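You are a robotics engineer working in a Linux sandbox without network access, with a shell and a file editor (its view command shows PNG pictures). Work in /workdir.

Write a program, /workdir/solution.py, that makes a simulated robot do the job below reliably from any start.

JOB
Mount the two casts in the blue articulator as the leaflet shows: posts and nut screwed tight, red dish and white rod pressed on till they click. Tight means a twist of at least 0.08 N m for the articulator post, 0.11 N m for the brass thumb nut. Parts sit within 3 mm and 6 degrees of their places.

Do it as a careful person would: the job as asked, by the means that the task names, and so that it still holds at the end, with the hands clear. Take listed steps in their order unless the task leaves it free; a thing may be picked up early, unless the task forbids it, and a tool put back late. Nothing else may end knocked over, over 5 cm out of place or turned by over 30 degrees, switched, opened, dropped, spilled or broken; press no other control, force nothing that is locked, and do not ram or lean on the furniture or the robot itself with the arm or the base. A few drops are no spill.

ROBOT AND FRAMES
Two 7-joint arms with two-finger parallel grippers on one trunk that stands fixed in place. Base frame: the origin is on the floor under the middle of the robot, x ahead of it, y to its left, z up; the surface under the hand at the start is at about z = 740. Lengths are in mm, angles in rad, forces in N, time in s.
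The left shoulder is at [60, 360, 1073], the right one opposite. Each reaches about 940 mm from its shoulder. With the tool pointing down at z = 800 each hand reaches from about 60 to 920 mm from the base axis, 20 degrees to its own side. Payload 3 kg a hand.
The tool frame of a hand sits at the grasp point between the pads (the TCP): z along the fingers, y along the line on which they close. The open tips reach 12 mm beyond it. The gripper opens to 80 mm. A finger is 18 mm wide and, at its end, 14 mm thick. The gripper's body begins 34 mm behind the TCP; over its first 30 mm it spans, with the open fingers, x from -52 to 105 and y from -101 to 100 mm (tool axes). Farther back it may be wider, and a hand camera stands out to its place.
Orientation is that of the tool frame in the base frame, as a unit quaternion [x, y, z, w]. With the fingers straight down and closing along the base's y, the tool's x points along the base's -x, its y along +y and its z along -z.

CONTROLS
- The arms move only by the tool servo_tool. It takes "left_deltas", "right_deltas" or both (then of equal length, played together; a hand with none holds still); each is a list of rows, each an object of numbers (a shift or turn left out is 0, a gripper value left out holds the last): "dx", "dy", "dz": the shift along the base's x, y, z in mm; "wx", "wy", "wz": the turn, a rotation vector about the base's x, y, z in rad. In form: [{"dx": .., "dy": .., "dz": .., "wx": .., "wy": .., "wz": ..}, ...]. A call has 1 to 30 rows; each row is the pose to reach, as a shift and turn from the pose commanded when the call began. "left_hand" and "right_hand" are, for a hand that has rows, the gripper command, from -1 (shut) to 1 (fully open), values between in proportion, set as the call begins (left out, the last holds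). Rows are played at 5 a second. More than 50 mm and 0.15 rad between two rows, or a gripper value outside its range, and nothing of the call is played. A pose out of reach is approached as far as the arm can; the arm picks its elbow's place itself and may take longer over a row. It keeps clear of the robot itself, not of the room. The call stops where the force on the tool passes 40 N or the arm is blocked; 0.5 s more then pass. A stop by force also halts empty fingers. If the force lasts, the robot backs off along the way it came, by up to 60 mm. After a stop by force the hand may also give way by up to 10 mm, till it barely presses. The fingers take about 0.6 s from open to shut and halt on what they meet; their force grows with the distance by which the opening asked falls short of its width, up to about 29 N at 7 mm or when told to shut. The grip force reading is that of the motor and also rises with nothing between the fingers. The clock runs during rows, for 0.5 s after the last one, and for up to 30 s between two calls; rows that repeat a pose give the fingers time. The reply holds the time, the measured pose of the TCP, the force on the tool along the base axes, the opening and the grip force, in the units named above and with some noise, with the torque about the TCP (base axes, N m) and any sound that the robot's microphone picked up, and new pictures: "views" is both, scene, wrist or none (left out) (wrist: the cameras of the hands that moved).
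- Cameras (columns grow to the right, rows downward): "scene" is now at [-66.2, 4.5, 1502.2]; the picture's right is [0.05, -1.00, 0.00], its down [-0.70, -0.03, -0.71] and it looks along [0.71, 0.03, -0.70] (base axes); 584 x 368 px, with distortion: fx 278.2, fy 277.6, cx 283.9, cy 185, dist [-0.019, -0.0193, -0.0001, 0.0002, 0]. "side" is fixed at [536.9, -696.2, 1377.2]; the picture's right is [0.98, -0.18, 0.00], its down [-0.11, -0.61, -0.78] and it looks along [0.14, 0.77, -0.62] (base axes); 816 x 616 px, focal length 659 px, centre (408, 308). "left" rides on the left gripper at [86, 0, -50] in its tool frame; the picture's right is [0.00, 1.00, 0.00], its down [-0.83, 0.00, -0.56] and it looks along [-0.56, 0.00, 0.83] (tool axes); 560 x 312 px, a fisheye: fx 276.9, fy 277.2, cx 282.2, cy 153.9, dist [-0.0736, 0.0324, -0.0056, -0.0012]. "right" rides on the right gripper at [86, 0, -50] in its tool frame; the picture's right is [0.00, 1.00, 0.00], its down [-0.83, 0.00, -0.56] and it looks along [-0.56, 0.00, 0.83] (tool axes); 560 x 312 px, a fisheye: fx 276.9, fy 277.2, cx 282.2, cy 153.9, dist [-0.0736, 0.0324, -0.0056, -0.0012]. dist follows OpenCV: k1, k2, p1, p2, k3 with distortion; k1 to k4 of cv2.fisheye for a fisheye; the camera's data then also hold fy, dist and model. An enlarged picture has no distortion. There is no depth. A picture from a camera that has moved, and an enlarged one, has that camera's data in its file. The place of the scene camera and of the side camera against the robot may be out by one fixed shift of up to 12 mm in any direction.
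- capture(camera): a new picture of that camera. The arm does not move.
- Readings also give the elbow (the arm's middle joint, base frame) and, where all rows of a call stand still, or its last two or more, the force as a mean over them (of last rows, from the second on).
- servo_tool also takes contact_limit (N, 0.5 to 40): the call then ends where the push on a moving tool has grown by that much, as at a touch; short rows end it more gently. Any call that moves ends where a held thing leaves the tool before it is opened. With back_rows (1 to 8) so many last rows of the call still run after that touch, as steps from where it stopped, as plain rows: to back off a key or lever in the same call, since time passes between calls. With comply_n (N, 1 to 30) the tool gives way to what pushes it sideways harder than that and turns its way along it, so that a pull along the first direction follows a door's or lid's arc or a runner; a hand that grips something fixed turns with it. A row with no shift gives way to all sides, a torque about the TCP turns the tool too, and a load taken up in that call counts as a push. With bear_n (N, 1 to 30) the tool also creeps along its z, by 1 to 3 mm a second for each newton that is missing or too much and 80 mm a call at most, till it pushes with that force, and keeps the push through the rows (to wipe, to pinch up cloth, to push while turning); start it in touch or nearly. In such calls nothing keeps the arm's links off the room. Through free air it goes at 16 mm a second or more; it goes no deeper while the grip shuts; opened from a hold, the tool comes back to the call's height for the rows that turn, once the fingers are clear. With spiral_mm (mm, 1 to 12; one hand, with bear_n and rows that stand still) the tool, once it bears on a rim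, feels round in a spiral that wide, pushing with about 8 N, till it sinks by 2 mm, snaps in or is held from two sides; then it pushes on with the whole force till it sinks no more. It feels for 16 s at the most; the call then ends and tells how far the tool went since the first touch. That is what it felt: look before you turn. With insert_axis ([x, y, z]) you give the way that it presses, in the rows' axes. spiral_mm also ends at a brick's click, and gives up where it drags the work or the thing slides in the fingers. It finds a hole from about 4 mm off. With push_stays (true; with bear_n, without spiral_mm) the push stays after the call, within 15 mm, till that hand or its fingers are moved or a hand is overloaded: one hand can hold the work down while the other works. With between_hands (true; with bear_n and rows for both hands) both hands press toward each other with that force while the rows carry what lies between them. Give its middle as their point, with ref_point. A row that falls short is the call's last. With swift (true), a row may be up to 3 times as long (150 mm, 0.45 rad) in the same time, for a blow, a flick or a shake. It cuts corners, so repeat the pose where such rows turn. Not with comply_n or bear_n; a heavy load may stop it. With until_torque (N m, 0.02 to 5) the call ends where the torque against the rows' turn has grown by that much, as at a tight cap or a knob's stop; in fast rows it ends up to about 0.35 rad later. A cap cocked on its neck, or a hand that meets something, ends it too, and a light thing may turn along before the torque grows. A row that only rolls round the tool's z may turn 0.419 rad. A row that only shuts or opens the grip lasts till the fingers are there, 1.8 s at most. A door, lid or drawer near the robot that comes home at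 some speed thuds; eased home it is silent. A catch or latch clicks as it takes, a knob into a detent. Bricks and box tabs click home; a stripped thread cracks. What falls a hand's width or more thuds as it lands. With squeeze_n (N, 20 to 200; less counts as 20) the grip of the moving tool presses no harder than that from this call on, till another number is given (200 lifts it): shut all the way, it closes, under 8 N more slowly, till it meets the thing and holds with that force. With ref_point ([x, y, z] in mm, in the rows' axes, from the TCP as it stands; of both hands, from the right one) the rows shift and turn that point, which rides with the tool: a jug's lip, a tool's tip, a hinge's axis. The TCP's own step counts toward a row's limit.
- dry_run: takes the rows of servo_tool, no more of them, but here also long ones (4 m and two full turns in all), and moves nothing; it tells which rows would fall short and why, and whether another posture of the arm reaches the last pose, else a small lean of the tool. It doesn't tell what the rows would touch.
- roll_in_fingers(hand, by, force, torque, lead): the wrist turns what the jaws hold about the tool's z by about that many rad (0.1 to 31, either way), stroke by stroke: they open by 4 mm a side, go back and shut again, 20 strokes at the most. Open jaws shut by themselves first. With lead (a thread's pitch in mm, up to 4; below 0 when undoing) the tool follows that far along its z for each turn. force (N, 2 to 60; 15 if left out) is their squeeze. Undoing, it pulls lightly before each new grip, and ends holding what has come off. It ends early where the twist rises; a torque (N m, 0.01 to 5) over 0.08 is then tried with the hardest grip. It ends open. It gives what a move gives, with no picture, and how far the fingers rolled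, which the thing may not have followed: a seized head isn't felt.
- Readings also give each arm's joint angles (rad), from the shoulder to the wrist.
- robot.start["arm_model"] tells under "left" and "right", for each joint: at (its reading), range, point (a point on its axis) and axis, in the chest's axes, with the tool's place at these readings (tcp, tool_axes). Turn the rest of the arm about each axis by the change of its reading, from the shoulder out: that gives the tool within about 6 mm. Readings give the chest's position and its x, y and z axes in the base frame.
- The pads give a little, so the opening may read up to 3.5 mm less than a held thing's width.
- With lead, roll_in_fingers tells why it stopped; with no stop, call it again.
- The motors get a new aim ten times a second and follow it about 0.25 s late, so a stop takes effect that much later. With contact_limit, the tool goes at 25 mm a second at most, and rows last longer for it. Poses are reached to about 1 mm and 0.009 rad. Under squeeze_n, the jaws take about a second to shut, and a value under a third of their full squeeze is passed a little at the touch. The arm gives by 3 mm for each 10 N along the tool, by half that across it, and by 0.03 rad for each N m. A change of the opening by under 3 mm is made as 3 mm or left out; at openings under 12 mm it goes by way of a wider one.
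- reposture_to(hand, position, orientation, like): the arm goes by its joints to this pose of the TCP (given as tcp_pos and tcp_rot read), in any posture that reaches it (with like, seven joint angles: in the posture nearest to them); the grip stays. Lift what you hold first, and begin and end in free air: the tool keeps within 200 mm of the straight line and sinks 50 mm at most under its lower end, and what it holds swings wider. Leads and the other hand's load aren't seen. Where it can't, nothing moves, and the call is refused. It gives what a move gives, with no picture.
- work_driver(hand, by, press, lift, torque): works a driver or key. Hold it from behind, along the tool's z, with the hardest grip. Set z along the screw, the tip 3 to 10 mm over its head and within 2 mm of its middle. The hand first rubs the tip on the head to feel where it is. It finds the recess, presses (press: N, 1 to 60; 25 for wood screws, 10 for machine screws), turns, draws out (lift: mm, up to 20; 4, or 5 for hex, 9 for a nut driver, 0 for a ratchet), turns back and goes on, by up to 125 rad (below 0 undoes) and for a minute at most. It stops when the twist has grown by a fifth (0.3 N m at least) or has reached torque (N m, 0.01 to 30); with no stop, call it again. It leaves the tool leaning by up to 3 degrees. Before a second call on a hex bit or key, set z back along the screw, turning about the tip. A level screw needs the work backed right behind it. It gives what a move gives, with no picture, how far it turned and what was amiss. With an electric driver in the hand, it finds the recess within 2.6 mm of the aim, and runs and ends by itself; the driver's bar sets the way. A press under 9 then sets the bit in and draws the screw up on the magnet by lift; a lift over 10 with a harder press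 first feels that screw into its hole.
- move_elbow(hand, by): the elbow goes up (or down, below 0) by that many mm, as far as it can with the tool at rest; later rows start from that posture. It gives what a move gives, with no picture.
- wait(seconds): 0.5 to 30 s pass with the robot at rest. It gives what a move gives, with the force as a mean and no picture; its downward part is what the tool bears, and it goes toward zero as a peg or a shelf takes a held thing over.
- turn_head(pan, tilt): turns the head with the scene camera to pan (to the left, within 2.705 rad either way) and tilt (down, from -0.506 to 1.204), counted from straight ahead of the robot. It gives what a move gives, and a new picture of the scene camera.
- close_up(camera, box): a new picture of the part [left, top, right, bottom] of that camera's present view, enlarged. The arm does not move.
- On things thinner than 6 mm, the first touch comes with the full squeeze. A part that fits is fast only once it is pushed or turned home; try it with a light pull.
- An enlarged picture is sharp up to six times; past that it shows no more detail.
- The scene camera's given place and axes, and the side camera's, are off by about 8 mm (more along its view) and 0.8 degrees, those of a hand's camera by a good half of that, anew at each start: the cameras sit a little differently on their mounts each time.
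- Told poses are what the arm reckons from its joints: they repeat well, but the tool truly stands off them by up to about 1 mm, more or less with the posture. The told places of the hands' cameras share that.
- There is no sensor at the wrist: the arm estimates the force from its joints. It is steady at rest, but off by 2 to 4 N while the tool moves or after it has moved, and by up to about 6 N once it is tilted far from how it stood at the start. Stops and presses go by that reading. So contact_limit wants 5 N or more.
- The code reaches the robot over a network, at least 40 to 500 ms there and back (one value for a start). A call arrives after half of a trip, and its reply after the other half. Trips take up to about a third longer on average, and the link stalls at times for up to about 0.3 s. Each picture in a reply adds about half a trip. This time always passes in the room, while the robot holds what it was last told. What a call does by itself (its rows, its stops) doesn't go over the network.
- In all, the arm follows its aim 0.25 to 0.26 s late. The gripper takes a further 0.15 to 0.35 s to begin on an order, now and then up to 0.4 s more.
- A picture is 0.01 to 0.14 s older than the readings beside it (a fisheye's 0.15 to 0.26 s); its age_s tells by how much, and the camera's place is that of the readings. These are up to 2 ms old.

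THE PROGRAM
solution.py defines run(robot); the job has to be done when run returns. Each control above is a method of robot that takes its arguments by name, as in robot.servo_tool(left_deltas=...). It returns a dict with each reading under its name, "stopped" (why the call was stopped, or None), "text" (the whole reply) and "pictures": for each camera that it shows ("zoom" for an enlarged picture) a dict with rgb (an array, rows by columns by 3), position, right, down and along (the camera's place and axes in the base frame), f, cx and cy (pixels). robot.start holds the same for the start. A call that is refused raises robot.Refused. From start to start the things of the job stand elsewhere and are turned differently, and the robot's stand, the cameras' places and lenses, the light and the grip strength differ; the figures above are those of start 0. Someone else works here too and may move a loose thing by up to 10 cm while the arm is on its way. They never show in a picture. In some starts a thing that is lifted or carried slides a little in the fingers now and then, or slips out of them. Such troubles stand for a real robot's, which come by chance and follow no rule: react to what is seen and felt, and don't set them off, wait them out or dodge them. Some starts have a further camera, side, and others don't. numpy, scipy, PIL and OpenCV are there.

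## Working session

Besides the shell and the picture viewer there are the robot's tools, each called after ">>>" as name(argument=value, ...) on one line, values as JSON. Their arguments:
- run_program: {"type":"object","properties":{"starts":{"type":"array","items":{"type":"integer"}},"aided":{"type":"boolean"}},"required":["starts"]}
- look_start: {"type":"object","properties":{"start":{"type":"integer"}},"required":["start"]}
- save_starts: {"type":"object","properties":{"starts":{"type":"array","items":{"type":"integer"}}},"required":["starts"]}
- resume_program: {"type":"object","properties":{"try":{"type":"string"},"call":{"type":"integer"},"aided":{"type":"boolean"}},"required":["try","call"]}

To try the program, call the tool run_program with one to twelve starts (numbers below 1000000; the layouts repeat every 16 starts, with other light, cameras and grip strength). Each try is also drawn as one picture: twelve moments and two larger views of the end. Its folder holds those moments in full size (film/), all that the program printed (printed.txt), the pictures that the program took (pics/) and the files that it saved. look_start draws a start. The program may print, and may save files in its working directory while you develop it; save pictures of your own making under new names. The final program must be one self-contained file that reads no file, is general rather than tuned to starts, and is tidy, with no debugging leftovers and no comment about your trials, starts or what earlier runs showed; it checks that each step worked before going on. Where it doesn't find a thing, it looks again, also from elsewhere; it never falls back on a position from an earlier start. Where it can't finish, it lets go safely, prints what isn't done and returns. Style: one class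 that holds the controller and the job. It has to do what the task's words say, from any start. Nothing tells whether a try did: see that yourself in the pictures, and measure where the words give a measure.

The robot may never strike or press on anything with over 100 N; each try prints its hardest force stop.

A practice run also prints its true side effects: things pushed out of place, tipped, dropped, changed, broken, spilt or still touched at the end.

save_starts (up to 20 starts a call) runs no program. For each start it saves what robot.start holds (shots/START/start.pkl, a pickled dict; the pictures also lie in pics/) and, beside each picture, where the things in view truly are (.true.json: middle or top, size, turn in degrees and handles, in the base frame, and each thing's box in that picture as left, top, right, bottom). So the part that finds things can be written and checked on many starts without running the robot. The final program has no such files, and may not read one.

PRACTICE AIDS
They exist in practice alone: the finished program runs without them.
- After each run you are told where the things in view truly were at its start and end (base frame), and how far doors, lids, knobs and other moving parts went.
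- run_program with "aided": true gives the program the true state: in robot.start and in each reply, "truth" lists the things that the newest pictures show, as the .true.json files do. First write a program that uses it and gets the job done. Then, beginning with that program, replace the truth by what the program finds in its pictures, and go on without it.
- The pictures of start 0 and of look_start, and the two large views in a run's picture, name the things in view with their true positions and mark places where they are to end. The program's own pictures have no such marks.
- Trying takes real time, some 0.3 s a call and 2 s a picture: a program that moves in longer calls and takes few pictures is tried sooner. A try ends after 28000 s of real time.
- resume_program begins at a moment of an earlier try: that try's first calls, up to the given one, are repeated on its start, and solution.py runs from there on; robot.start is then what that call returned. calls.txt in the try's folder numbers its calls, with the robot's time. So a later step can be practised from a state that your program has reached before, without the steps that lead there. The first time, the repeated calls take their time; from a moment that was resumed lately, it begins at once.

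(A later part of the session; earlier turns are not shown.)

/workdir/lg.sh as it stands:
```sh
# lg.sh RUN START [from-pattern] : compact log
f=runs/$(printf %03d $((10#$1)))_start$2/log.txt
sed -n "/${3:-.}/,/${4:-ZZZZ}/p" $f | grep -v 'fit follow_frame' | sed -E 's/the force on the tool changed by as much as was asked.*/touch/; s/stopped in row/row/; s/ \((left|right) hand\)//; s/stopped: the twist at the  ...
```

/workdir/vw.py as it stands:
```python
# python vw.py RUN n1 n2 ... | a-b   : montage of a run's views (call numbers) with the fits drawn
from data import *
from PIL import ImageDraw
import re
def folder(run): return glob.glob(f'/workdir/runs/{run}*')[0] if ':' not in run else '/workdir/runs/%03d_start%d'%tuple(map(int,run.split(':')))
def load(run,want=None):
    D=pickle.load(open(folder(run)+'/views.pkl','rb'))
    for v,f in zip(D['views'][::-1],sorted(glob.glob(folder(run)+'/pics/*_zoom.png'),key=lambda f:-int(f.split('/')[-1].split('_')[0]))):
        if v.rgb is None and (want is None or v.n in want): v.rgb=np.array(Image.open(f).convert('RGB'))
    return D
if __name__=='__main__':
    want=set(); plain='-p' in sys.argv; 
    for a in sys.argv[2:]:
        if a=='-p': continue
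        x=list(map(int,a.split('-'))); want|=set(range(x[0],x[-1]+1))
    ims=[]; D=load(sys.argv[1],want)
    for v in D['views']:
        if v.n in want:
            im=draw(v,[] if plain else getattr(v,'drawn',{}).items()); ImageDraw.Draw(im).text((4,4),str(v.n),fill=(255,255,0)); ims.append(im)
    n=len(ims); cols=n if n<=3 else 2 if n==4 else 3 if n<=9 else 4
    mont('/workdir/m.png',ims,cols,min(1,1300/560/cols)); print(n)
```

```bash
cd /workdir && cat src/plan.py
```

```text
# ---------------------------------------------------------------- planning

STAND_OFF, HOVER, APART = 45.0, 10.0, 100.0
CORNERS = np.array([(i, j, k) for i in (0, 1) for j in (0, 1) for k in (0, 1)])
SLOPES = [pitch(half + slope) @ DOWN for half in (0, 180) for slope in (0, 10, -10, 22, -22, 35, -35, 46, -46, 57, -57, 68, -68, 80, -80, 90)]


def surroundings(things, clutter):
    """What a hand has to keep clear of: points on the things, and the boards that raise the ground."""
    clouds, boards = [clutter], []
    for thing in things:
        model = MODELS[thing.kind]
        points = model.coarse
        if thing.kind in BOARDS:
            boards.append((inv(thing.pose), model.high[:2]))
            points = points[(points[:, 2] > 9) | (np.abs(points[:, :2]) > model.high[:2] - 2).any(1)]
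        clouds.append(carry(thing.pose, points))
    return Record(points=np.concatenate(clouds), boards=boards, hazards={})


def ground(world, points):
    height = np.full(np.shape(points)[:-1], TABLE)
    for into, half in world.boards:
        height = np.where((np.abs(carry(into, points)[..., :2]) < half).all(-1), TABLE + 8, height)
    return height


def nearby(world, point, radius):
    near = np.linalg.norm((world.points - point)[:, :2], axis=1) < radius
    return Record(points=world.points[near], boards=world.boards, hazards=world.hazards)


def box_gaps(world, where, boxes, most=25.0):
    """How far each box at a pose is from the things, and how far from the ground."""
    corners = carry(where, boxes[:, CORNERS, np.arange(3)])
    over = (corners[..., 2] - ground(world, corners)).min(1)
    points = carry(inv(where), world.points[world.points[:, 2] > corners[..., 2].min() - most])
    points = points[((points > boxes.min((0, 1)) - most) & (points < boxes.max((0, 1)) + most)).all(1)]
    outside = np.maximum(np.maximum(boxes[:, :1] - points, points - boxes[:, 1:]), 0)
    return np.sqrt(np.einsum("bpi,bpi->bp", outside, outside).min(1, initial=most ** 2)), over


def wrist_gap(world, hand, tool):
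    wrist = shoulder(hand) + posture(hand, tool)[0]
    if wrist[2] > TABLE + 260:
        return 100.0
    return np.linalg.norm(world.points - wrist, axis=1).min(initial=wrist[2] - TABLE) - 75


def clearance(world, hand, tool, opening, load=None):
    """The smallest gap round a hand and the part that it holds."""
    gaps = [*box_gaps(world, tool, hand_boxes(opening)), [wrist_gap(world, hand, tool)]]
    if load:
        model = MODELS[load.kind]
        gaps += box_gaps(world, tool @ load.held, np.array([(model.low, model.high)]))
    return np.concatenate(gaps).min()


def hazard(world, hand, tool, opening):
    """The cost of how near a hand comes to things; infinite where it would touch."""
    case = (opening, *tool[:3].round(2).flat)
    if case not in world.hazards:
        gaps, over = box_gaps(world, tool, hand_boxes(opening), 12.0)
        touching = gaps.min() < 0.9 or over.min() < 1.2
        world.hazards[case] = np.inf if touching else (3 / gaps - 3 / 12).sum() + 8 / gaps[6:].min() - 8 / 12 + 1 / over.min()
    if np.isfinite(world.hazards[case]) and tilts(tool) > 20 and wrist_gap(world, hand, tool) < 5:
        return np.inf
    return world.hazards[case]


def grounded(world, tools):
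    """Which tool poses have the hand in the ground."""
    corners = hand_boxes(12)[:, CORNERS[1::2], np.arange(3)].reshape(-1, 3)
    return (tools[..., 2, :3] @ corners.T).min(-1) + tools[..., 2, 3] < ground(world, tools[..., :3, 3]) - 8


def settled(kind, where, world):
    """A measured pose, set level on the ground where it nearly is; a round part is turned to have its y level."""
    floor = float(ground(world, where[:3, 3]))
    if lean(where) < 4 and abs(where[2, 3] - floor) < 3 and kind != "guide pin":
        return pose((*where[:2, 3], floor)) @ spin(heading(where) if PERIOD[kind] else 0)
    if PERIOD[kind] == 0 and lean(where) > 4:
        return where @ spin(np.arctan2(where[2, 1], where[2, 0]) / DEG)
    return where


def tilts(tools):
    return np.arccos(np.clip(-tools[..., 2, 2], -1, 1)) / DEG


def grasps(kind, where):
    """The ways to pinch a part that lies at a pose: the tool in the part's axes, the width and a cost."""
    found = []
    for one in GRIPS[kind]:
        for slope in SLOPES:
            tool = one.at @ slope
            up = where[2, :3] @ tool[:3, :3]
            if up[2] < -0.3 and abs(up[1]) < 0.75:
                ways = [up] + ([tool[2, :3], unit(up + tool[2, :3])] if 15 < lean(where) < 80 else [])
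                for shift in [np.zeros(3)] + [way * (lift, 0, lift) for way in ways for lift in (4, 7, 9)]:
                    if abs(shift[0]) < 6.6:
                        shifted = tool.copy()
                        shifted[:3, 3] += tool[:3, :3] @ shift
                        found.append(Record(tool=shifted, width=one.width, cost=one.cost + 0.15 * norm(shift) + 4 * abs(up[1])))
    return found


def pinches(kind, grasp):
    """Whether the pads get a fair hold at a grasp, with no wider piece of the part in their way."""
    x, y, z = carry(inv(grasp.tool), MODELS[kind].skin).T
    inset, beyond = np.minimum(9 - np.abs(x), 12 - z)[z > -8], np.abs(y[z > -8]) - grasp.width / 2
    return (inset[np.abs(beyond) < 2] > 3.6).any() and not (inset[np.abs(beyond - 9) < 6.5] > 1).any()


def approaches(part, width):
    """Openings with which to go over a part, how far off its middle (the fingers then slide it over), and a cost."""
    ways = [(min(width + 16, 80), 0, 0), (width + 9, 0, 1)]
    if part.kind in ("bow", "dish", "nut", "black plate") and lean(part.pose) < 8:
        ways += [(width + 2 * abs(aside) + 11, aside, 2 + abs(aside) / 6) for aside in (-7, 7, -14, 14)]
    return [way for way in ways if way[0] <= 80]


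def apart(taker, grasp):
    """Whether a hand on a grasp keeps clear of the other hand, also as it lets go."""
    gaps = box_gaps(taker, grasp.tool, hand_boxes(grasp.width + 5), 14.0)[0]
    return gaps[:6].min() > 5 and gaps[6:].min() > 13


def plan_carry(part, goals, before, after, hands=tuple(SIDES), limit=40.0, near=None, taker=None):
    """The best hand, grasp and goal by which to carry a part from one world into another, or None.

    It prefers to begin near a given tool pose. A taker is the other hand, in the part's axes, that is to get the part.
    """
    options = grasps(part.kind, part.pose)
    if not options:
        return None
    tools = np.array([option.tool for option in options])
    picks, puts = part.pose @ tools, np.array(goals)[:, None] @ tools
    cost = np.array([option.cost for option in options]) + (tilts(picks) / 30) ** 2 + tilts(puts) / 10
    cost += (3 - np.einsum("gnij,nij->gn", puts[..., :3, :3], picks[:, :3, :3])) / 8
    cost[(tilts(puts) > (100 if taker else 75)) | grounded(before, picks) | grounded(after, puts)] = np.inf
    if near is not None:
        cost += 3 * (np.einsum("nij,ij->n", picks[:, :3, :3], near[:3, :3]) < 2.985)
    for tool in part.failed:
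        cost += 6 * (np.einsum("nij,ij->n", picks[:, :3, :3], tool[:3, :3]) > 2.8)
    cost = np.array([cost + strain(hand, picks) + strain(hand, puts) for hand in hands])
    before, after = nearby(before, part.pose[:3, 3], 300), nearby(after, goals[0][:3, 3], 300)
    best, at_pick = None, {}
    for h, g, n in zip(*np.unravel_index(np.argsort(cost, axis=None)[:20000], cost.shape)):
        if cost[h, g, n] > limit:
            break
        hand, width = hands[h], options[n].width
        if (h, n) not in at_pick:
            at_pick[h, n] = (np.inf, 0, 0)
            if not pinches(part.kind, options[n]) or taker and not apart(taker, options[n]):
                continue
            at_pick[h, n] = min((hazard(before, hand, picks[n] @ pose((0, aside, 0)), opening) + extra, opening, aside)
                                for opening, aside, extra in approaches(part, width))
        risk, opening, aside = at_pick[h, n]
        if cost[h, g, n] + 0.6 * risk > limit:
            continue
        risk += hazard(after, hand, puts[g, n], width + 9)
        if cost[h, g, n] + risk < (best.cost if best else limit):
            best = Record(part=part, hand=hand, grasp=options[n].tool, width=width, opening=opening, aside=aside,
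                          goal=goals[g], cost=cost[h, g, n] + risk)
            limit = cost[h, g, n] + 0.6 * risk
    return best


def alike(kind, goal):
    """The poses in which a part is in a goal just as well."""
    return [goal @ spin(turn) for turn in range(0, 360, PERIOD[kind] or 30)]


def plan_lift(part, world, hands=tuple(SIDES), near=None):
    """How a hand can get at a part at all, or None."""
    return plan_carry(part, [pose((0, 0, 200)) @ part.pose], world, surroundings([], np.zeros((0, 3))), hands, 35, near)


def shoves(part, world, table, area):
    """The (direction, length) pairs by which a part can slide freely, those that end with the most room first."""
    points = carry(part.pose, MODELS[part.kind].coarse)
    middle, bottom = points.mean(0), points[:, 2].min()
    low, tall = (cKDTree(np.r_[world.points[world.points[:, 2] > bottom + height], [middle + 999]]) for height in (2.5, 35))
    found = []
    for azimuth in range(0, 360, 20):
        way = spin(azimuth)[:3, 0]
        for length in range(10, 81, 10):
            gap = low.query(points + length * way, distance_upper_bound=40)[0].min()
            if gap < 2 or not table[cells_of(points + length * way, area, table)].all():
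                break
            end = middle + length * way
            found.append((min(gap, 30) + min(tall.query(end + 35 * UP)[0], 120) - 0.25 * length - 0.1 * abs(end[0] - 700), way, length))
    return [(way, length) for _, way, length in sorted(found, key=lambda one: -one[0]) if length in (20, 40, 60, 80)]


def plan_shove(part, before, after, table, area):
    """How the shut fingers can push a part, best to where it can be taken: a hand and its poses at both ends, or None."""
    points = carry(part.pose, MODELS[part.kind].coarse)
    middle = points.mean(0)
    before, after = nearby(before, middle, 330), nearby(after, middle, 330)
    turns = [spin(azimuth) @ pitch(-tilt) @ DOWN @ spin(roll) for tilt in (0, 15, 28, 42) for roll in range(0, 360, 30)
             for azimuth in range(-90, 91 if tilt else -89, 30)]
    tips = hand_boxes(0)[[0, 3]][:, CORNERS, np.arange(3)].reshape(-1, 3)
    plans = []
    for way, length in shoves(part, after, table, area):
        ahead, aside = ((points - middle) @ np.c_[way, np.cross(UP, way)]).T
        rear = middle + way * (ahead[np.abs(aside) < 16].min() - 4)
        for turn in turns:
            corners = carry(turn, tips)
            front = carry(turn, (0, 0, 12)) * (1, 1, 0)
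            front += way * ((corners[corners[:, 2] < corners[:, 2].min() + 20] - front) @ way).max()
            start = pose(np.r_[(rear - front)[:2], max(points[:, 2].min() + 2.5, middle[2] - 4) - corners[:, 2].min()]) @ turn
            path = [pose(way * along) @ start for along in np.linspace(0, length + 4, length // 10 + 1)]
            hand = min(SIDES, key=lambda side: strain(side, np.array(path)).max())
            if (strain(hand, np.array(path)).max() < 6 and hazard(before, hand, start, 0) < 12
                    and all(hazard(after, hand, tool, 0) < 12 for tool in path[1:])):
                plans.append(Record(hand=hand, start=start, end=path[-1]))
                if plan_lift(Record(kind=part.kind, pose=pose(way * length) @ part.pose, failed=[]), after):
                    return plans[-1]
                break
    return plans[0] if plans else None


def free_spots(room, area, world, radius):
    """Some places, the roomiest and handiest first, where a part of this radius can be set down."""
    space = cv2.distanceTransform(np.pad(room, 1).astype(np.uint8), cv2.DIST_L2, 3)[1:-1:8, 1:-1:8] * GRID
    roomy = space > min(radius + 12, space.max() - 8)
    places = level(np.argwhere(roomy)[:, ::-1] * 8 * GRID + area[0], TABLE)
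    places[:, 2] = ground(world, places)
    tall = thinned(world.points[world.points[:, 2] > TABLE + 45], 15)
    elbow_room = np.linalg.norm(places[:, None, :2] - tall[:, :2], axis=2).min(1, initial=130)
    reach = np.array([np.linalg.norm((places - shoulder(hand))[:, :2], axis=1) for hand in SIDES])
    merit = elbow_room + np.minimum(space[roomy], 70) - 0.4 * np.abs(reach.min(0) - 650)
    merit -= 0.15 * np.maximum(reach.max(0) - 760, 0)
    spots = []
    for place in places[np.argsort(-merit)]:
        if len(spots) < 6 and all(norm(place - other) > 90 for other in spots):
            spots.append(place)
    return spots


def resting(kind, spot, turn):
    """The pose in which a part, turned so, touches the ground with its middle over a spot."""
    model = MODELS[kind]
    return pose(spot - (*carry(turn, model.middle)[:2], carry(turn, model.coarse)[:, 2].min())) @ turn


def plan_relay(part, seat, before, after, later, spots):
    """The best carry to a free spot from which the part can later be brought to its seat, or None.

    A slender part that lies may also be laid down again. Another may be set down aslant, to tip onto its underside.
    """
    kind, best = part.kind, None
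    toppled = bool(lean(part.pose) > 45)
    tilts_at_rest = [0] * (kind != "guide pin") + [90] * (toppled and kind in SLENDER or kind == "guide pin")
    axis = unit(np.cross(part.pose[2, :3], UP))
    slants = (0,) if kind in SLENDER or not toppled else (0, 18, 33) if MODELS[kind].high[2] > 20 else (0, 25, 45)
    for spot in spots:
        for tilt in tilts_at_rest:
            for yaw in range(0, 360 if tilt else PERIOD[kind] or 1, 45):
                there = Record(kind=kind, pose=resting(kind, spot, spin(yaw) @ pitch(tilt)), failed=[])
                goals = [resting(kind, spot, turn @ pose(turn=axis * slant * DEG))
                         for turn in alike(kind, spin(yaw) @ pitch(tilt)) for slant in slants]
                limit = best.total if best else 50.0
                first = plan_carry(part, goals, before, after, limit=limit - 2)
                second = first and plan_carry(there, alike(kind, seat), later, later, limit=limit - first.cost)
                if second:
                    best, first.total, first.goals, first.rest = first, first.cost + second.cost, goals, there.pose
        if best and best.total < 25:
            break
    return best


def plan_handover(part, before, after, spots, middle, hands=tuple(SIDES), near=None):
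    """How one hand can lift a toppled part and hold it out, for the other to take it and set it down upright, or None."""
    best = None
    for giver in hands:
        taker = OTHER[giver]
        upright = pose(min(spots, key=lambda spot: abs(norm(spot - shoulder(taker)) - 700)))
        takes = {}
        for grasp in sorted(grasps(part.kind, upright), key=lambda one: one.cost + tilts(one.tool) / 10):
            way = (grasp.width, *np.rint(grasp.tool[:3, 1:3] * (1, 3)).flat)
            if (way not in takes and len(takes) < 14 and tilts(grasp.tool) < 40 and pinches(part.kind, grasp)
                    and np.isfinite(hazard(after, taker, upright @ grasp.tool, grasp.width + 10))):
                takes[way] = grasp
        turns = [spin(azimuth * SIDES[taker]) @ pitch(-tilt) @ DOWN @ spin(roll)
                 for azimuth in (-90, -60) for tilt in (90, 65, 40) for roll in range(0, 360, 45)]
        for shift in ((0, -170, 190), (0, 170, 190), (0, -170, 260), (0, 170, 260), (0, 0, 310)):
            world = nearby(after, middle + shift, 400)
            tools = [tool for tool in pose(middle + shift) @ np.array(turns) if strain(taker, tool) < 3
                     and np.isfinite(strain(taker, tool @ pose((0, 0, -APART)))) and clearance(world, taker, tool, 80) > 18]
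            for grasp in takes.values() if tools else ():
                opening = min(grasp.width + 14, 80)
                other = surroundings([], np.r_[hand_cloud(grasp.tool, opening), hand_cloud(grasp.tool, grasp.width)])
                extra = grasp.cost + tilts(grasp.tool) / 10 + shift[2] / 40
                plan = plan_carry(part, [tool @ inv(grasp.tool) for tool in tools], before, after, (giver,),
                                  (best.cost if best else 55) - extra, near, other)
                if plan and clearance(world, giver, plan.goal @ plan.grasp, 80, Record(kind=part.kind, held=inv(plan.grasp))) > 15:
                    best, plan.cost = plan, plan.cost + extra
                    best.then = Record(part=part, hand=taker, grasp=grasp.tool, width=grasp.width, opening=opening, aside=0)
    return best


def seats(frame):
    """Where every part belongs on a frame at this pose."""
    places = {"frame": frame}
    for one in STEPS:
        places[one.name] = places[one.base] @ one.place
    return places


def upright_tool(hand, point, roll=0.0):
    """The tool straight down at a point, rolled so far from the middle of its range."""
    tool = pose(point) @ DOWN
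    return pose(point) @ spin(roll - posture(hand, tool)[2]) @ DOWN


SCREW_GRIP = {"post": (75.0, 21.0), "nut": (15.0, 27.2)}


def plan_screwing(kind, seat, world):
    """The cost of turning a part full circle on its seat from straight above, and the better hand for it."""
    height, width = SCREW_GRIP[kind]
    point = seat[:3, 3] + height * UP
    world = nearby(world, point, 160)
    gap = min(box_gaps(world, pose(point) @ spin(turn) @ DOWN, hand_boxes(width + 10)[6:])[0].min() for turn in range(0, 360, 10))
    return min((float(strain(hand, upright_tool(hand, point))) + 12 / (gap + 0.5), hand) for hand in SIDES)


def plan_pull(frame, world, room, area):
    """How far to draw the frame toward its front, within a mask of an area, so that the hands can screw the parts on."""
    costs = {}
    for distance in range(0, 140, 10):
        moved = frame @ pose((-distance, 0, 0))
        outline = carry(moved, MODELS["frame"].coarse)
        if distance and not room[cells_of(outline[outline[:, 2] < TABLE + 8], area, room)].all():
            break
        places = seats(moved)
        turning = [plan_screwing(one.kind, places[one.name], world)[0] for one in STEPS if one.twist]
        costs[distance] = np.minimum(turning, 1000).sum() + distance / 40 + 2 * (distance > 0)
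    return min(costs, key=costs.get)


def parking(hand):
    return pose((620, 520 * SIDES[hand], TABLE + 270)) @ DOWN


def vantage(point, distance, azimuth, slope):
    """A tool pose whose camera looks at a point, heading by azimuth and so many degrees off the vertical."""
    turn = spin(azimuth) @ pitch(15 - 0.9 * slope) @ DOWN
    eye = point + distance * (spin(azimuth) @ pitch(-slope))[:3, 2]
    return pose(eye - carry(turn, CAMERA[:3, 3])) @ turn


def plan_look(hand, part, radius, earlier, neighbours, slope, world, scenery, load):
    """A free tool pose near its neighbours from which a part is seen well, and otherwise than in the earlier views."""
    model = MODELS[part.kind]
    point = carry(part.pose, model.middle)
    cases = [(max(1.5 * radius, 180) + farther, azimuth, off) for farther in (0, 50, 110, 180)
             for azimuth in range(0, 360, 20) for off in (8, 22, 36, 50)]
    tools = np.array([vantage(point, *case) for case in cases])
    eyes = (tools @ CAMERA)[:, :3, 3]
    cost = strain(hand, tools) + np.array([distance / 60 + abs(off - slope) / 20 for distance, _, off in cases])
    for tool in neighbours:
        cost += np.linalg.norm(tools[:, :3, 3] - tool[:3, 3], axis=1) / 500
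        cost += np.sqrt(np.maximum(3 - np.einsum("nij,ij->n", tools[:, :3, :3], tool[:3, :3]), 0)) / 2
    for view in earlier:
        apart = np.arccos(np.clip(unit(eyes - point) @ unit(view.eye - point), -1, 1)) / DEG
        cost += np.maximum(50 - apart, 0) / 5
    samples = carry(part.pose, model.coarse[::len(model.coarse) // 60 + 1])
    scenery = [(m, inv(p)) for m, p in scenery if norm(carry(p, m.middle) - point) < m.radius + 150 and p[2, 3] + m.high[2] > point[2]]
    world, best = nearby(world, point, 520), (np.inf, None)
    for n in np.argsort(cost):
        if cost[n] >= best[0]:
            break
        hidden = np.zeros(len(samples), bool)
        for other, into in scenery + ([(MODELS[load.kind], inv(tools[n] @ load.held))] if load else []):
            hidden |= shadowed(other, carry(into, samples), carry(into, eyes[n]))
        if cost[n] + 8 * hidden.mean() < best[0] and clearance(world, hand, tools[n], 80, load) > 22:
            best = (cost[n] + 8 * hidden.mean(), tools[n])
    return best[1]


def low_route(world, hand, start, goal, load):
    """Waypoints that carry a load as low as they can, rather round things than over them; None if there are none."""
    direct = np.array([start] + stations(hand, start, goal, 20))
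    share = np.linspace(0, 1, len(direct))
    way = (goal - start)[:3, 3] * (1, 1, 0)
    span = max(norm(way), 100 * norm(rotvec(goal @ inv(start))))
    world = nearby(world, start[:3, 3] + way / 2, norm(way) / 2 + 380)
    ends = [clearance(world, hand, tool, load.width, load) for tool in (start, goal)]
    margins = np.clip(np.minimum(ends[0] + 0.25 * span * share, ends[1] + 0.25 * span * (1 - share)) - 1, 8, 15)
    best = (np.inf, None)
    for bulge in (0, 0.15, -0.15, 0.3, -0.3, 0.45, -0.45):
        path = direct.copy()
        path[:, :3, 3] += np.outer(np.sin(np.pi * share), np.cross(UP, way) * bulge)
        path[1:-1, 2, 3] = direct[:, 2, 3].min()
        for tool, margin in zip(path, margins):
            while tool[2, 3] < TABLE + 400 and clearance(world, hand, tool, load.width, load) < margin:
                tool[2, 3] += 8
        heights = path[:, 2, 3].copy()
        heights[1:-1] = ndimage.maximum_filter1d(heights, 3)[1:-1]
        path[:, 2, 3] = np.minimum(np.maximum.accumulate(heights), np.maximum.accumulate(heights[::-1])[::-1])
        toward_edge = np.maximum(direct[:, 0, 3].min() - path[:, 0, 3], 0)
        cost = path[:, 2, 3].mean() + 0.12 * norm(way) * abs(bulge) + 1.5 * toward_edge.mean() + strain(hand, path).max()
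        best = min(best, (cost, list(path) + [goal]), key=lambda one: one[0])
    return best[1]


def route(world, hand, start, goal, opening, load=None):
    """Waypoints from start to goal that keep a hand and its load clear: straight, or up and over."""
    def gap(a, b):
        local = nearby(world, (a[:3, 3] + b[:3, 3]) / 2, norm(a[:3, 3] - b[:3, 3]) / 2 + 300)
        return min(clearance(local, hand, tool, opening, load) for tool in stations(hand, a, b, 20))

    low = load and low_route(world, hand, start, goal, load)
    if low:
        return low
    if gap(start, goal) > 18:
        return [goal]
    for height in np.arange(max(start[2, 3], goal[2, 3]), TABLE + 400, 20):
        high = [pose((0, 0, height - tool[2, 3])) @ tool for tool in (start, goal)]
        high = [tool if np.isfinite(strain(hand, tool)) else within_reach(hand, tool) for tool in high]
        if gap(*high) > 18:
            break
    return high + [goal]
```

```bash
cd /workdir && cat dev.py build.py st.py; cat drops.txt; cat resume.txt; ls runs | tail -20; ls runs/017_start8 runs/017_start4 | head -80
```

```text
# dev tracing
import time as _t, pickle as _p, traceback as _tb, re as _re, builtins as _b, sys as _sys
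_L=open('log.txt','w'); _M=[None]; _V=[]
def _log(*a):
    m=_M[0]; _b.print('%6.0f'%(m.state['time'] if m else 0),*a,file=_L,flush=True)
def print(*a): _log('PRINT',*a)
def _f(p):
    return '(%.1f %.1f %.1f|y%.1f l%.1f)'%(*p[:3,3],heading(p),lean(p))
def _tl(p): return '(%.1f %.1f %.1f|y%.0f t%.1f)'%(*p[:3,3],heading(p@DOWN),tilts(p))
class _Robot:
    def __init__(s,r): s._r=r; s.start=r.start; s.Refused=r.Refused; s.n=0
    def __getattr__(s,k):
        f=getattr(s._r,k)
        def g(**a):
            r=f(**a); s.n+=1
            x=[l for l in r['text'].split('\n') if l and not _re.match(r'(time|left_|right_|chest|head |stops so far|picture|zoom|scene|left|right|side)',l)]
            if (r['stopped'] or x) and k not in('close_up','capture','turn_head'):
                h=a.get('hand') or ('left' if 'left_deltas' in a else 'right')
                _log('   #%d'%s.n,k[:5],{q:v for q,v in a.items() if 'deltas' not in q and q!='hand'},np.round(r[h+'_tcp_pos'],1),'F',np.round(r[h+'_ft_force']),'w',r[h+'_gripper_width'],'|',' / '.join(x)[:260])
            return r
        return g
_NAMES={'post':'post','black plate':'black','dish':'dish','lower cast':'lower','bite record':'bite','upper cast':'upper cast','orange plate':'orange','bow':'bow','nut':'nut','rod':'rod','guide pin':'pin','frame':'frame'}
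def _truth(m,kind): return [np.round(t.get('centre',0)).tolist() for t in (lambda x:x['things'] if isinstance(x,dict) else x)(m.state.get('truth') or []) if _NAMES[kind] in t['name']]
_drop=Record(rng=None,p=0,done=set(),armed=None)
_p0=Mounting.play; _a0=Mounting.aim
def _aim(s,one,plan):
    if _drop.p and one.name not in _drop.done:
        _drop.done.add(one.name); u,f,g=_drop.rng.random(3)
        if u<_drop.p: _drop.armed=f if g<0.6 else 0.7+0.3*f
    return _a0(s,one,plan)
def _play(s,hand,poses,**o):
    if _drop.armed is not None and s.load and len(poses)>4:
        k=max(int(_drop.armed*len(poses)),1); _drop.armed=None; _p0(s,hand,poses[:k]); load,s.load=s.load,None
        _log('DROP',load.kind,_tl(s.tool(hand)))
        _p0(s,hand,(poses[k:]+[poses[-1]]*4)[:4],**{hand+'_hand':min((load.width+8)/40-1,1)}); _p0(s,hand,[s.tool(hand)],**{hand+'_hand':-1}); s.load=load; s.catch_up()
    return _p0(s,hand,poses,**o)
Mounting.aim=_aim; Mounting.play=_play
_j0=judged; _fit0=fit
def judged(kind,start,views,*a,**k):
    r=_j0(kind,start,views,*a,**k); c=_sys._getframe(1).f_code.co_name
    if c=='<genexpr>': c=_sys._getframe(2).f_code.co_name
    if c!='best_fit':
        d=inv(start)@r.pose; _log('     fit',c,kind,len(views),'%.2f/%.2f'%(r.edges,r.score),_f(r.pose),'d',d[:3,3].round(1))
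        for v in views: getattr(v,'drawn',{})[kind]=r.pose
    return r
def fit(model,start,views,*a,**k):
    r=_fit0(model,start,views,*a,**k)
    if 0:
        T=_M[0].tool(_M[0].load.hand); d=inv(T)@r[0]@inv(start)@T; _log('     held %.2f'%r[1],d[:3,3].round(1),(rotvec(d)/DEG).round(1)); views[0].drawn[_M[0].load.kind]=r[0]
    return r
def _wrap(name):
    f=getattr(Mounting,name)
    def g(s,*a,**k):
        arg=' '.join(getattr(x,'name',None) or getattr(x,'kind',None) or (x if isinstance(x,str) else '') for x in a)
        if name=='take': p=a[0]; arg=f'{p.part.kind} {p.hand} cost{getattr(p,"cost",0):.1f} {_tl(p.part.pose@p.grasp)} -> {_tl(getattr(p,"goal",p.part.pose)@p.grasp)} open{p.opening:.0f} aside{p.aside}'
        if name not in('shoot','creep','check','carry_out','weigh_up'): _log('#%d'%s.robot.n,name,arg)
        if name=='carry_out' and not s.load: _save(s)
        h0=s.load.held if name=='weigh_up' else None
        r=f(s,*a,**k)
        if name=='weigh_up': d=s.load.held@inv(h0); _log('     held',d[:3,3].round(1),(rotvec(d)/DEG).round(1)); _V[-1].drawn[s.load.kind]=s.load_pose()
        if name=='shoot': r.n=s.robot.n; r.drawn={}; _V.append(Record(**{**r.__dict__,'rgb':None,'cache':{},'carried':[]}))
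        if name=='take': _log('     width',s.load.width)
        if name=='creep': _log('     creep short %.1f'%r,_tl(s.tool(a[0])))
        if name=='insert': _log('     insert',r,(s.tool(a[1])[:3,3]-a[2][:3,3]).round(1))
        if name=='check': _log('     CHECK',a[0].name,_f(inv(s.seat(a[0]))@s.mounted[a[0].name].pose),'nominal',_f(inv(seats(s.frame.pose)[a[0].name])@s.mounted[a[0].name].pose))
        if name=='search': _log('     FOUND',_f(a[0].pose),'mid',carry(a[0].pose,MODELS[a[0].kind].middle).round(),_truth(s,a[0].kind))
        if name=='take_stock': _log(*[f'{t.kind}{"LOST"*bool(t.lost)}{_f(t.pose)}' for t in s.things])
        return r
    setattr(Mounting,name,g)
for _n in 'shove carry_off hand_over make_way catch_up weigh_up carry_out survey take_stock search take set_down relay draw_frame_near insert place check screw press shoot creep untangle'.split(): _wrap(_n)
def _save(m):
    d={k:v for k,v in m.__dict__.items() if k not in('robot','assembly_views','state','survey','draw_frame_near')}
    _p.dump(d,open('state_%d.pkl'%m.robot.n,'wb'))
def run(robot):
    import os; t=_t.time(); R=_Robot(robot)
    if robot.start['time']>5:
        f,n=open('/workdir/resume.txt').read().split(); m=Mounting.__new__(Mounting); m.__dict__.update(_p.load(open(f'/workdir/runs/{f}/state_{n}.pkl','rb')))
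        m.robot=R; m.state=dict(robot.start); m.assembly_views={h:[] for h in SIDES}; m.survey=lambda:None; m.note(R.wait(seconds=0.5))
        _b.print(f,n,file=_L)
    else: m=Mounting(R)
    _M[0]=m
    if robot.start.get('truth') is not None: _drop.p=float(open('/workdir/drops.txt').read()); _drop.rng=np.random.default_rng(int(abs(sum(robot.start['left_tcp_pos']))*10)+int(os.getcwd().split('/')[-1][:3]))
    try: m.run()
    except Exception: _log(_tb.format_exc()); _b.print('CRASH',_tb.format_exc()[-300:])
    _log('real %.0f s, cpu %.0f s'%(_t.time()-t,_t.process_time()))
    _p.dump(dict(views=_V,things=m.things),open('views.pkl','wb'))
    _b.print([l for l in open('log.txt') if 'PRINT' in l][-1][:60])
import sys,os
names=[n for n in('head','geo','arm','parts','sight','find','plan','job') if os.path.exists(f'/workdir/src/{n}.py')]
s='\n\n\n'.join(open(f'/workdir/src/{n}.py').read().strip('\n') for n in names)+'\n'
open('/workdir/sol.py','w').write(s)
for extra in sys.argv[1:]: s+='\n\n'+open(extra).read()
open('/workdir/solution.py','w').write(s)
from vw import *
def state(run,n):
    m=Mounting.__new__(Mounting); m.__dict__.update(pickle.load(open(folder(run)+f'/state_{n}.pkl','rb'))); return m
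def vws(run,a,b): return [v for v in load(run,set(range(a,b+1)))['views'] if a<=v.n<=b]
def d(p): return 'NONE' if not p else f'{p.hand[0]}{p.cost:.0f} w{p.width:.0f} {tilts(p.part.pose@p.grasp):.0f}/{tilts(p.goal@p.grasp):.0f}'+(f' a{p.aside}' if p.aside else '')
def f(p): return '(%.1f %.1f %.1f|y%.1f l%.1f)'%(*p[:3,3],heading(p),lean(p))
0.45
011_start2
011_start4
011_start5
011_start7
011_start8
012_start9
013_start11
014_start11
015_start2
015_start3
015_start7
015_start9
016_start0
016_start1
016_start11
016_start6
017_start10
017_start4
017_start5
017_start8
runs/017_start4:
calls.txt
film
film.png
log.txt
pics
printed.txt
solution.py
state_116.pkl
state_152.pkl
state_165.pkl
state_190.pkl
state_217.pkl
state_230.pkl
state_246.pkl
state_279.pkl
state_292.pkl
state_303.pkl
state_321.pkl
state_332.pkl
state_358.pkl
state_377.pkl
state_396.pkl
state_47.pkl
state_95.pkl
views.pkl

runs/017_start8:
calls.txt
film
film.png
log.txt
pics
printed.txt
solution.py
state_127.pkl
state_147.pkl
state_169.pkl
state_182.pkl
state_47.pkl
state_95.pkl
views.pklcat: resume.txt: No such file or directory
```

```bash
cd /workdir && tail -12 runs/017_start8/log.txt | cut -c1-200; echo; tail -12 runs/017_start10/log.txt | cut -c1-200; echo; tail -12 runs/017_start4/log.txt | cut -c1-200; cat sm.sh; nproc; free -g
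```

```text
                                                              ~~~~~~~~~~~~~~^^^^^^
  File "solution.py", line 2224, in g
    r=f(s,*a,**k)
  File "solution.py", line 1866, in hand_over
    self.take(plan.then)
    ~~~~~~~~~^^^^^^^^^^^
  File "solution.py", line 2220, in g
    if name=='take': p=a[0]; arg=f'{p.part.kind} {p.hand} cost{p.cost:.1f} {_tl(p.part.pose@p.grasp)} -> {_tl(p.goal@p.grasp)} open{p.opening:.0f} aside{p.aside}'
                                                               ^^^^^^
AttributeError: 'types.SimpleNamespace' object has no attribute 'cost'

   626 real 778 s, cpu 103 s

                                                              ~~~~~~~~~~~~~~^^^^^^
  File "solution.py", line 2224, in g
    r=f(s,*a,**k)
  File "solution.py", line 1866, in hand_over
    self.take(plan.then)
    ~~~~~~~~~^^^^^^^^^^^
  File "solution.py", line 2220, in g
    if name=='take': p=a[0]; arg=f'{p.part.kind} {p.hand} cost{p.cost:.1f} {_tl(p.part.pose@p.grasp)} -> {_tl(p.goal@p.grasp)} open{p.opening:.0f} aside{p.aside}'
                                                               ^^^^^^
AttributeError: 'types.SimpleNamespace' object has no attribute 'cost'

  1090 real 1149 s, cpu 172 s

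                                                              ~~~~~~~~~~~~~~^^^^^^
  File "solution.py", line 2224, in g
    r=f(s,*a,**k)
  File "solution.py", line 1866, in hand_over
    self.take(plan.then)
    ~~~~~~~~~^^^^^^^^^^^
  File "solution.py", line 2220, in g
    if name=='take': p=a[0]; arg=f'{p.part.kind} {p.hand} cost{p.cost:.1f} {_tl(p.part.pose@p.grasp)} -> {_tl(p.goal@p.grasp)} open{p.opening:.0f} aside{p.aside}'
                                                               ^^^^^^
AttributeError: 'types.SimpleNamespace' object has no attribute 'cost'

  1229 real 1377 s, cpu 203 s
# sm.sh RUN START.. : only the unusual lines
r=$1; shift
for s in "$@"; do echo "== $s"; ./lg.sh $r $s | awk '/ held /{x=$0; gsub(/[][]/," ",x); split(x,a," "); if (a[3]^2+a[4]^2+a[5]^2>5 || a[6]^2+a[7]^2+a[8]^2>6) print p" |"$0; next} / take /{p=$4" "$5} /PRINT|DROP|FOUND|shove|carry_off|bear_n|relay|thud|limit at|blocked|left the tool|hand_over|Error|insert False|crack|untangle| press /' | sed -E "s/\{'bear_n.*-1\]\}/SPIRAL/; s/the (left|right) tool went since the first touch//; s/\(the readings.*//" | cut -c1-150 | uniq -f2 | head -${N:-30}; done
2
               total        used        free      shared  buff/cache   available
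Mem:               3           0           3           0           0           3
Swap:              0           0           0
```

```bash
cd /workdir && echo "017_start8 182" > resume.txt && echo 0 > drops.txt && python build.py dev.py && grep -n "^ *[0-9]* #18[0-9]" runs/017_start8/log.txt | head; sed -n 180,186p runs/017_start8/calls.txt | cut -c1-150; cat lg.sh
```

```text
109:   542 #181 catch_up 
111:   543 #182 place lower cast
112:   543 #182 search lower cast
114:   562 #189 make_way lower cast
115:   562 #189 relay lower cast
116:   562 #189 hand_over lower cast
180 540.2 s servo_tool
181 541.5 s servo_tool
182 543.3 s servo_tool
183 544.9 s servo_tool
184 545.0 s close_up
185 550.6 s servo_tool
186 550.7 s close_up
# lg.sh RUN START [from-pattern] : compact log
f=runs/$(printf %03d $((10#$1)))_start$2/log.txt
sed -n "/${3:-.}/,/${4:-ZZZZ}/p" $f | grep -v 'fit follow_frame' | sed -E 's/the force on the tool changed by as much as was asked.*/touch/; s/stopped in row/row/; s/ \((left|right) hand\)//; s/stopped: the twist at the wrist rose to the torque asked for/TIGHT/; s/; the commanded pose.*//; s/ +/ /g; s/.contact_limit.: /cl/' | cut -c1-210
```

>>> resume_program(try="017_start8", call=182, aided=true)

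```text
start 8: the program ran to its end; ended at 874 s after 86 calls; force stops 1, the hardest at 40 N; side effects: ar cast low is still touched; picture: runs/018_start8/film.png
truly, at the start (base frame, mm): blue articulator frame middle [733.0, 70.0, 755.0], turned -88.0 degrees; black mounting plate middle [652.0, 223.0, 754.0], turned -90.0 degrees; yellow lower cast middle [652.0, 310.0, 769.0], turned -90.0 degrees; purple bite record middle [649.0, 403.0, 753.0], turned -90.0 degrees; green upper cast middle [815.0, 407.0, 764.0], turned -90.0 degrees; orange mounting plate middle [750.0, 307.0, 765.0], turned -90.0 degrees; blue articulator bow middle [701.0, -210.0, 765.0], turned -90.0 degrees; guide pin middle [728.0, -103.0, 819.0], turned -90.0 degrees; articulator post middle [700.0, -55.0, 800.0], turned -90.0 degrees; articulator post middle [762.0, -55.0, 800.0], turned -90.0 degrees; red guide dish middle [750.0, 223.0, 754.0], turned -90.0 degrees; brass thumb nut middle [597.0, -38.0, 751.0], turned 82.0 degrees; white rest rod middle [681.0, -99.0, 755.0], turned -136.0 degrees; address label middle [659.0, -380.0, 815.0], turned -90.0 degrees; grey cast board middle [700.0, 315.0, 744.0], turned -90.0 degrees; label feeder middle [691.0, -380.0, 777.0], turned -90.0 degrees
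truly, at the end (base frame, mm): blue articulator frame middle [693.0, 68.0, 755.0], turned -88.0 degrees; black mounting plate middle [700.0, 68.0, 765.0], turned -88.0 degrees; yellow lower cast middle [795.0, -255.0, 1070.0], turned 0.0 degrees; purple bite record middle [650.0, 404.0, 753.0], turned -90.0 degrees; green upper cast middle [815.0, 407.0, 764.0], turned -90.0 degrees; orange mounting plate middle [750.0, 307.0, 765.0], turned -90.0 degrees; blue articulator bow middle [701.0, -210.0, 765.0], turned -90.0 degrees; guide pin middle [728.0, -103.0, 819.0], turned -90.0 degrees; articulator post middle [761.0, 126.0, 810.0], turned -88.0 degrees; articulator post middle [765.0, 16.0, 810.0], turned -88.0 degrees; red guide dish middle [625.0, 66.0, 765.0], turned -89.0 degrees; brass thumb nut middle [597.0, -38.0, 751.0], turned 81.0 degrees; white rest rod middle [681.0, -99.0, 755.0], turned -136.0 degrees; folded teal t-shirt middle [694.0, 582.0, 792.0], turned -90.0 degrees; folded teal t-shirt middle [695.0, 583.0, 771.0], turned -89.0 degrees; folded teal t-shirt middle [699.0, 576.0, 750.0], turned -91.0 degrees
   874 PRINT Not done: lower cast, bite record, upper cast,
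```

```bash
cd /workdir && ./lg.sh 18 8 | head -90
```

```text
017_start8 182
 544 #1 place lower cast
 544 #1 search lower cast
 563 FOUND (613.1 174.6 783.9|y16.0 l179.6) mid [612. 172. 763.] [[612.0, 173.0, 761.0]]
 563 #8 make_way lower cast
 563 #8 relay lower cast
 563 #8 hand_over lower cast
 598 fit measure lower cast 2 0.61/0.47 (612.6 174.7 782.5|y-179.3 l179.7) d [-0.1 -0.4 1.4]
 598 fit measure lower cast 1 0.56/0.42 (613.3 175.3 782.9|y-138.9 l179.9) d [ 0.8 0.4 -0.4]
 598 #13 take lower cast left cost18.1 (615.2 180.8 764.5|y-113 t22.3) -> (693.0 241.9 938.8|y90 t68.0) open80 aside0
 609 creep short -0.6 (614.9 180.7 764.0|y-113 t22.5)
 611 width 66.6
 631 held [ 0.2 -0.1 -0.3] [ 0.4 -0.3 -0.2]
 631 #21 take lower cast right cost0.0 (693.3 238.4 929.6|y0 t90.5) -> (693.3 238.4 929.6|y0 t90.5) open71 aside0
 636 creep short -0.2 (693.4 238.6 929.8|y0 t90.4)
 638 width 57.0
 647 #27 set_down 
 660 #29 servo {} [ 881.4 -242. 859.7] F [-0. 1. -2.] w 57.0 | the right wrist leant on something, up to 41 N / row 10: the arm was blocked
 663 #29 untangle right
 668 PRINT lower cast: the right arm didn't get there (row 10: the arm was blocked
 668 #31 set_down 
 677 #33 servo {} [ 882.2 -242.4 860.4] F [-2. 2. -3.] w 57.0 | the right wrist leant on something, up to 18 N / row 2: the force on the tool passed its limit at 40 N (the readings are from after the stop)
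 678 #33 untangle right
 678 #34 servo {} [ 881.5 -241.9 1039.8] F [-2. 2. -2.] w 57.0 | the right wrist leant on something, up to 5 N
 683 PRINT lower cast: the right arm didn't get there (row 2: the force on the tool passed its limit at 40 N (the readings are from after the stop)
 683 #35 set_down 
 691 #37 servo {} [ 883.7 -243.1 861.1] F [-1. 1. -3.] w 57.0 | the right wrist leant on something, up to 34 N / hardest press of base, trunk or arm so far: 32 N / row 2: the arm was blocked (hand on something 
 692 #37 untangle right
 692 #38 servo {} [ 882.9 -243.1 1038.4] F [-2. 3. -1.] w 57.0 | the right wrist leant on something, up to 9 N / hardest press of base, trunk or arm so far: 32 N
 694 PRINT lower cast: it found no way there; nothing moved
 694 #38 set_down 
 694 #39 servo {} [ 884.5 -242.5 871.4] F [-3. 1. -4.] w 57.0 | the right wrist leant on something, up to 35 N / hardest press of base, trunk or arm so far: 33 N / row 23: the arm was blocked (hand on something
 702 #39 untangle right
 702 #40 servo {} [ 883.9 -242.2 1039.9] F [-2. 1. -2.] w 57.0 | hardest press of base, trunk or arm so far: 33 N
 704 #41 repos {'position': [794.5045285889449, -255.32530975233348, 1070.0], 'orientation': [0.0, 1.0, 0.0, 0.0], 'like': [0.0, 0.3, 0.0, 1.9, 0.0, 0.9, 0.0]} [ 794.3 -255.2 1070.1] F [-0. 1. -1.] w 57.0 | har
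 707 PRINT lower cast: the right arm didn't get there (row 23: the arm was blocked (hand on something outside)
 707 #41 set_down 
 707 #42 servo {} [ 881.2 -242.5 863.7] F [-2. 1. -2.] w 57.0 | hardest press of base, trunk or arm so far: 33 N
 715 #43 servo {} [ 883.1 -242.3 862.2] F [-3. 2. -4.] w 57.0 | the right wrist leant on something, up to 35 N / hardest press of base, trunk or arm so far: 34 N / row 2: the arm was blocked (hand on something 
 716 #43 untangle right
 716 #44 servo {} [ 882.8 -242.5 1038.6] F [-2. 2. -3.] w 57.0 | the right wrist leant on something, up to 10 N / hardest press of base, trunk or arm so far: 34 N
 718 #45 repos {'position': [794.4545559545716, -254.9759430982225, 1070.0], 'orientation': [0.0, 1.0, 0.0, 0.0], 'like': [0.0, 0.3, 0.0, 1.9, 0.0, 0.9, 0.0]} [ 794.1 -254.9 1070.4] F [-0. 0. -2.] w 57.0 | hard
 721 PRINT lower cast: the right arm didn't get there (row 2: the arm was blocked (hand on something outside)
 721 #45 set_down 
 721 #46 servo {} [ 881.9 -243. 862.5] F [-3. 1. -1.] w 57.0 | hardest press of base, trunk or arm so far: 34 N
 730 #47 servo {} [ 884.2 -243.1 860.4] F [-1. 1. -4.] w 57.0 | the right wrist leant on something, up to 38 N / hardest press of base, trunk or arm so far: 34 N / row 2: the arm was blocked (hand on something 
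 731 #47 untangle right
 731 #48 servo {} [ 883.6 -243.2 1038.5] F [-2. 1. -2.] w 57.0 | the right wrist leant on something, up to 9 N / hardest press of base, trunk or arm so far: 34 N
 733 #49 repos {'position': [794.5737090112591, -255.8121007238338, 1070.0], 'orientation': [0.0, 1.0, 0.0, 0.0], 'like': [0.0, 0.3, 0.0, 1.9, 0.0, 0.9, 0.0]} [ 794.3 -255.8 1070.3] F [-1. 1. -1.] w 57.0 | hard
 736 PRINT lower cast: the right arm didn't get there (row 2: the arm was blocked (hand on something outside)
 736 #49 set_down 
 736 #50 servo {} [ 881.6 -242. 863.4] F [-1. 2. -3.] w 57.0 | hardest press of base, trunk or arm so far: 34 N
 744 #51 servo {} [ 883.7 -242.9 860.7] F [-3. 2. -3.] w 57.0 | the right wrist leant on something, up to 28 N / hardest press of base, trunk or arm so far: 34 N / row 2: the arm was blocked (hand on something 
 745 #51 untangle right
 745 #52 servo {} [ 882.9 -243.1 1038.7] F [-1. 1. -3.] w 57.0 | the right wrist leant on something, up to 9 N / hardest press of base, trunk or arm so far: 34 N
 747 #53 repos {'position': [794.5400469513479, -255.57528287240157, 1070.0], 'orientation': [0.0, 1.0, 0.0, 0.0], 'like': [0.0, 0.3, 0.0, 1.9, 0.0, 0.9, 0.0]} [ 794.4 -255.9 1069.9] F [-0. -1. 0.] w 57.0 | har
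 750 PRINT lower cast: the right arm didn't get there (row 2: the arm was blocked (hand on something outside)
 750 #53 set_down 
 750 #54 servo {} [ 881.9 -242.5 863.1] F [-1. 1. -2.] w 57.0 | hardest press of base, trunk or arm so far: 34 N
 759 #55 servo {} [ 883.8 -242.8 860.7] F [-1. 2. -3.] w 57.0 | the right wrist leant on something, up to 34 N / hardest press of base, trunk or arm so far: 34 N / row 2: the arm was blocked (hand on something 
 760 #55 untangle right
 760 #56 servo {} [ 883. -242.4 1038.5] F [-2. 1. -2.] w 57.0 | the right wrist leant on something, up to 9 N / hardest press of base, trunk or arm so far: 34 N
 762 #57 repos {'position': [794.5293928904498, -255.50030972716593, 1070.0], 'orientation': [0.0, 1.0, 0.0, 0.0], 'like': [0.0, 0.3, 0.0, 1.9, 0.0, 0.9, 0.0]} [ 794.5 -255.4 1069.9] F [-1. 0. -1.] w 57.0 | har
 766 PRINT hands: the right arm didn't get there (row 2: the arm was blocked (hand on something outside)
 766 #57 set_down 
 766 #58 servo {} [ 881.7 -242.4 863.4] F [-1. 1. -3.] w 57.0 | hardest press of base, trunk or arm so far: 34 N
 775 #59 servo {} [ 883.7 -243. 859.8] F [-2. 2. -2.] w 57.0 | the right wrist leant on something, up to 49 N / hardest press of base, trunk or arm so far: 45 N / row 2: the arm was blocked (hand on something o
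 776 #59 untangle right
 776 #60 servo {} [ 883.5 -242.9 1038.4] F [-1. 0. -3.] w 57.0 | the right wrist leant on something, up to 12 N / hardest press of base, trunk or arm so far: 45 N
 778 #61 repos {'position': [794.552467326278, -255.66269433389036, 1070.0], 'orientation': [0.0, 1.0, 0.0, 0.0], 'like': [0.0, 0.3, 0.0, 1.9, 0.0, 0.9, 0.0]} [ 794.6 -256. 1071. ] F [ 0. 0. -2.] w 57.0 | harde
 781 PRINT hands: the right arm didn't get there (row 2: the arm was blocked (hand on something outside)
 781 #61 set_down 
 781 #62 servo {} [ 882. -242.2 862.7] F [-1. 2. -4.] w 57.0 | hardest press of base, trunk or arm so far: 45 N
 789 #63 servo {} [ 883.2 -242.7 860.6] F [-3. 1. -1.] w 57.0 | the right wrist leant on something, up to 37 N / hardest press of base, trunk or arm so far: 45 N / row 2: the arm was blocked (hand on something 
 790 #63 untangle right
 790 #64 servo {} [ 882.2 -242.8 1038.1] F [-2. 1. -2.] w 57.0 | the right wrist leant on something, up to 9 N / hardest press of base, trunk or arm so far: 45 N
 792 #65 repos {'position': [794.5062706172084, -255.33820998129428, 1070.0], 'orientation': [0.0, 1.0, 0.0, 0.0], 'like': [0.0, 0.3, 0.0, 1.9, 0.0, 0.9, 0.0]} [ 793.9 -255.2 1070. ] F [-1. -1. -1.] w 57.0 | ha
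 795 PRINT hands: the right arm didn't get there (row 2: the arm was blocked (hand on something outside)
 795 #65 set_down 
 795 #66 servo {} [ 882. -242.6 863.1] F [-2. 1. -2.] w 57.0 | hardest press of base, trunk or arm so far: 45 N
 804 #67 servo {} [ 883. -242.7 861.4] F [-1. 2. -3.] w 57.0 | the right wrist leant on something, up to 22 N / hardest press of base, trunk or arm so far: 45 N / row 2: the arm was blocked (hand on something o
 805 #67 untangle right
 805 #68 servo {} [ 882.9 -242.8 1038.7] F [-1. -0. -4.] w 57.0 | the right wrist leant on something, up to 8 N / hardest press of base, trunk or arm so far: 45 N
 807 #69 repos {'position': [794.5027039091927, -255.31328412084042, 1070.0], 'orientation': [0.0, 1.0, 0.0, 0.0], 'like': [0.0, 0.3, 0.0, 1.9, 0.0, 0.9, 0.0]} [ 794. -255.6 1069.8] F [-1. 1. -1.] w 57.0 | hard
 810 PRINT hands: the right arm didn't get there (row 2: the arm was blocked (hand on something outside)
 810 #69 set_down 
 810 #70 servo {} [ 882.1 -242.6 864.4] F [-2. 1. -1.] w 57.0 | hardest press of base, trunk or arm so far: 45 N
 818 #71 servo {} [ 883.2 -242.5 861.1] F [-2. 1. -3.] w 57.0 | the right wrist leant on something, up to 130 N / hardest press of base, trunk or arm so far: 45 N / row 2: the arm was blocked (hand on something
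 819 #71 untangle right
 819 #72 servo {} [ 882.5 -242.3 1038.9] F [-2. 2. -3.] w 57.0 | the right wrist leant on something, up to 8 N / hardest press of base, trunk or arm so far: 45 N
```

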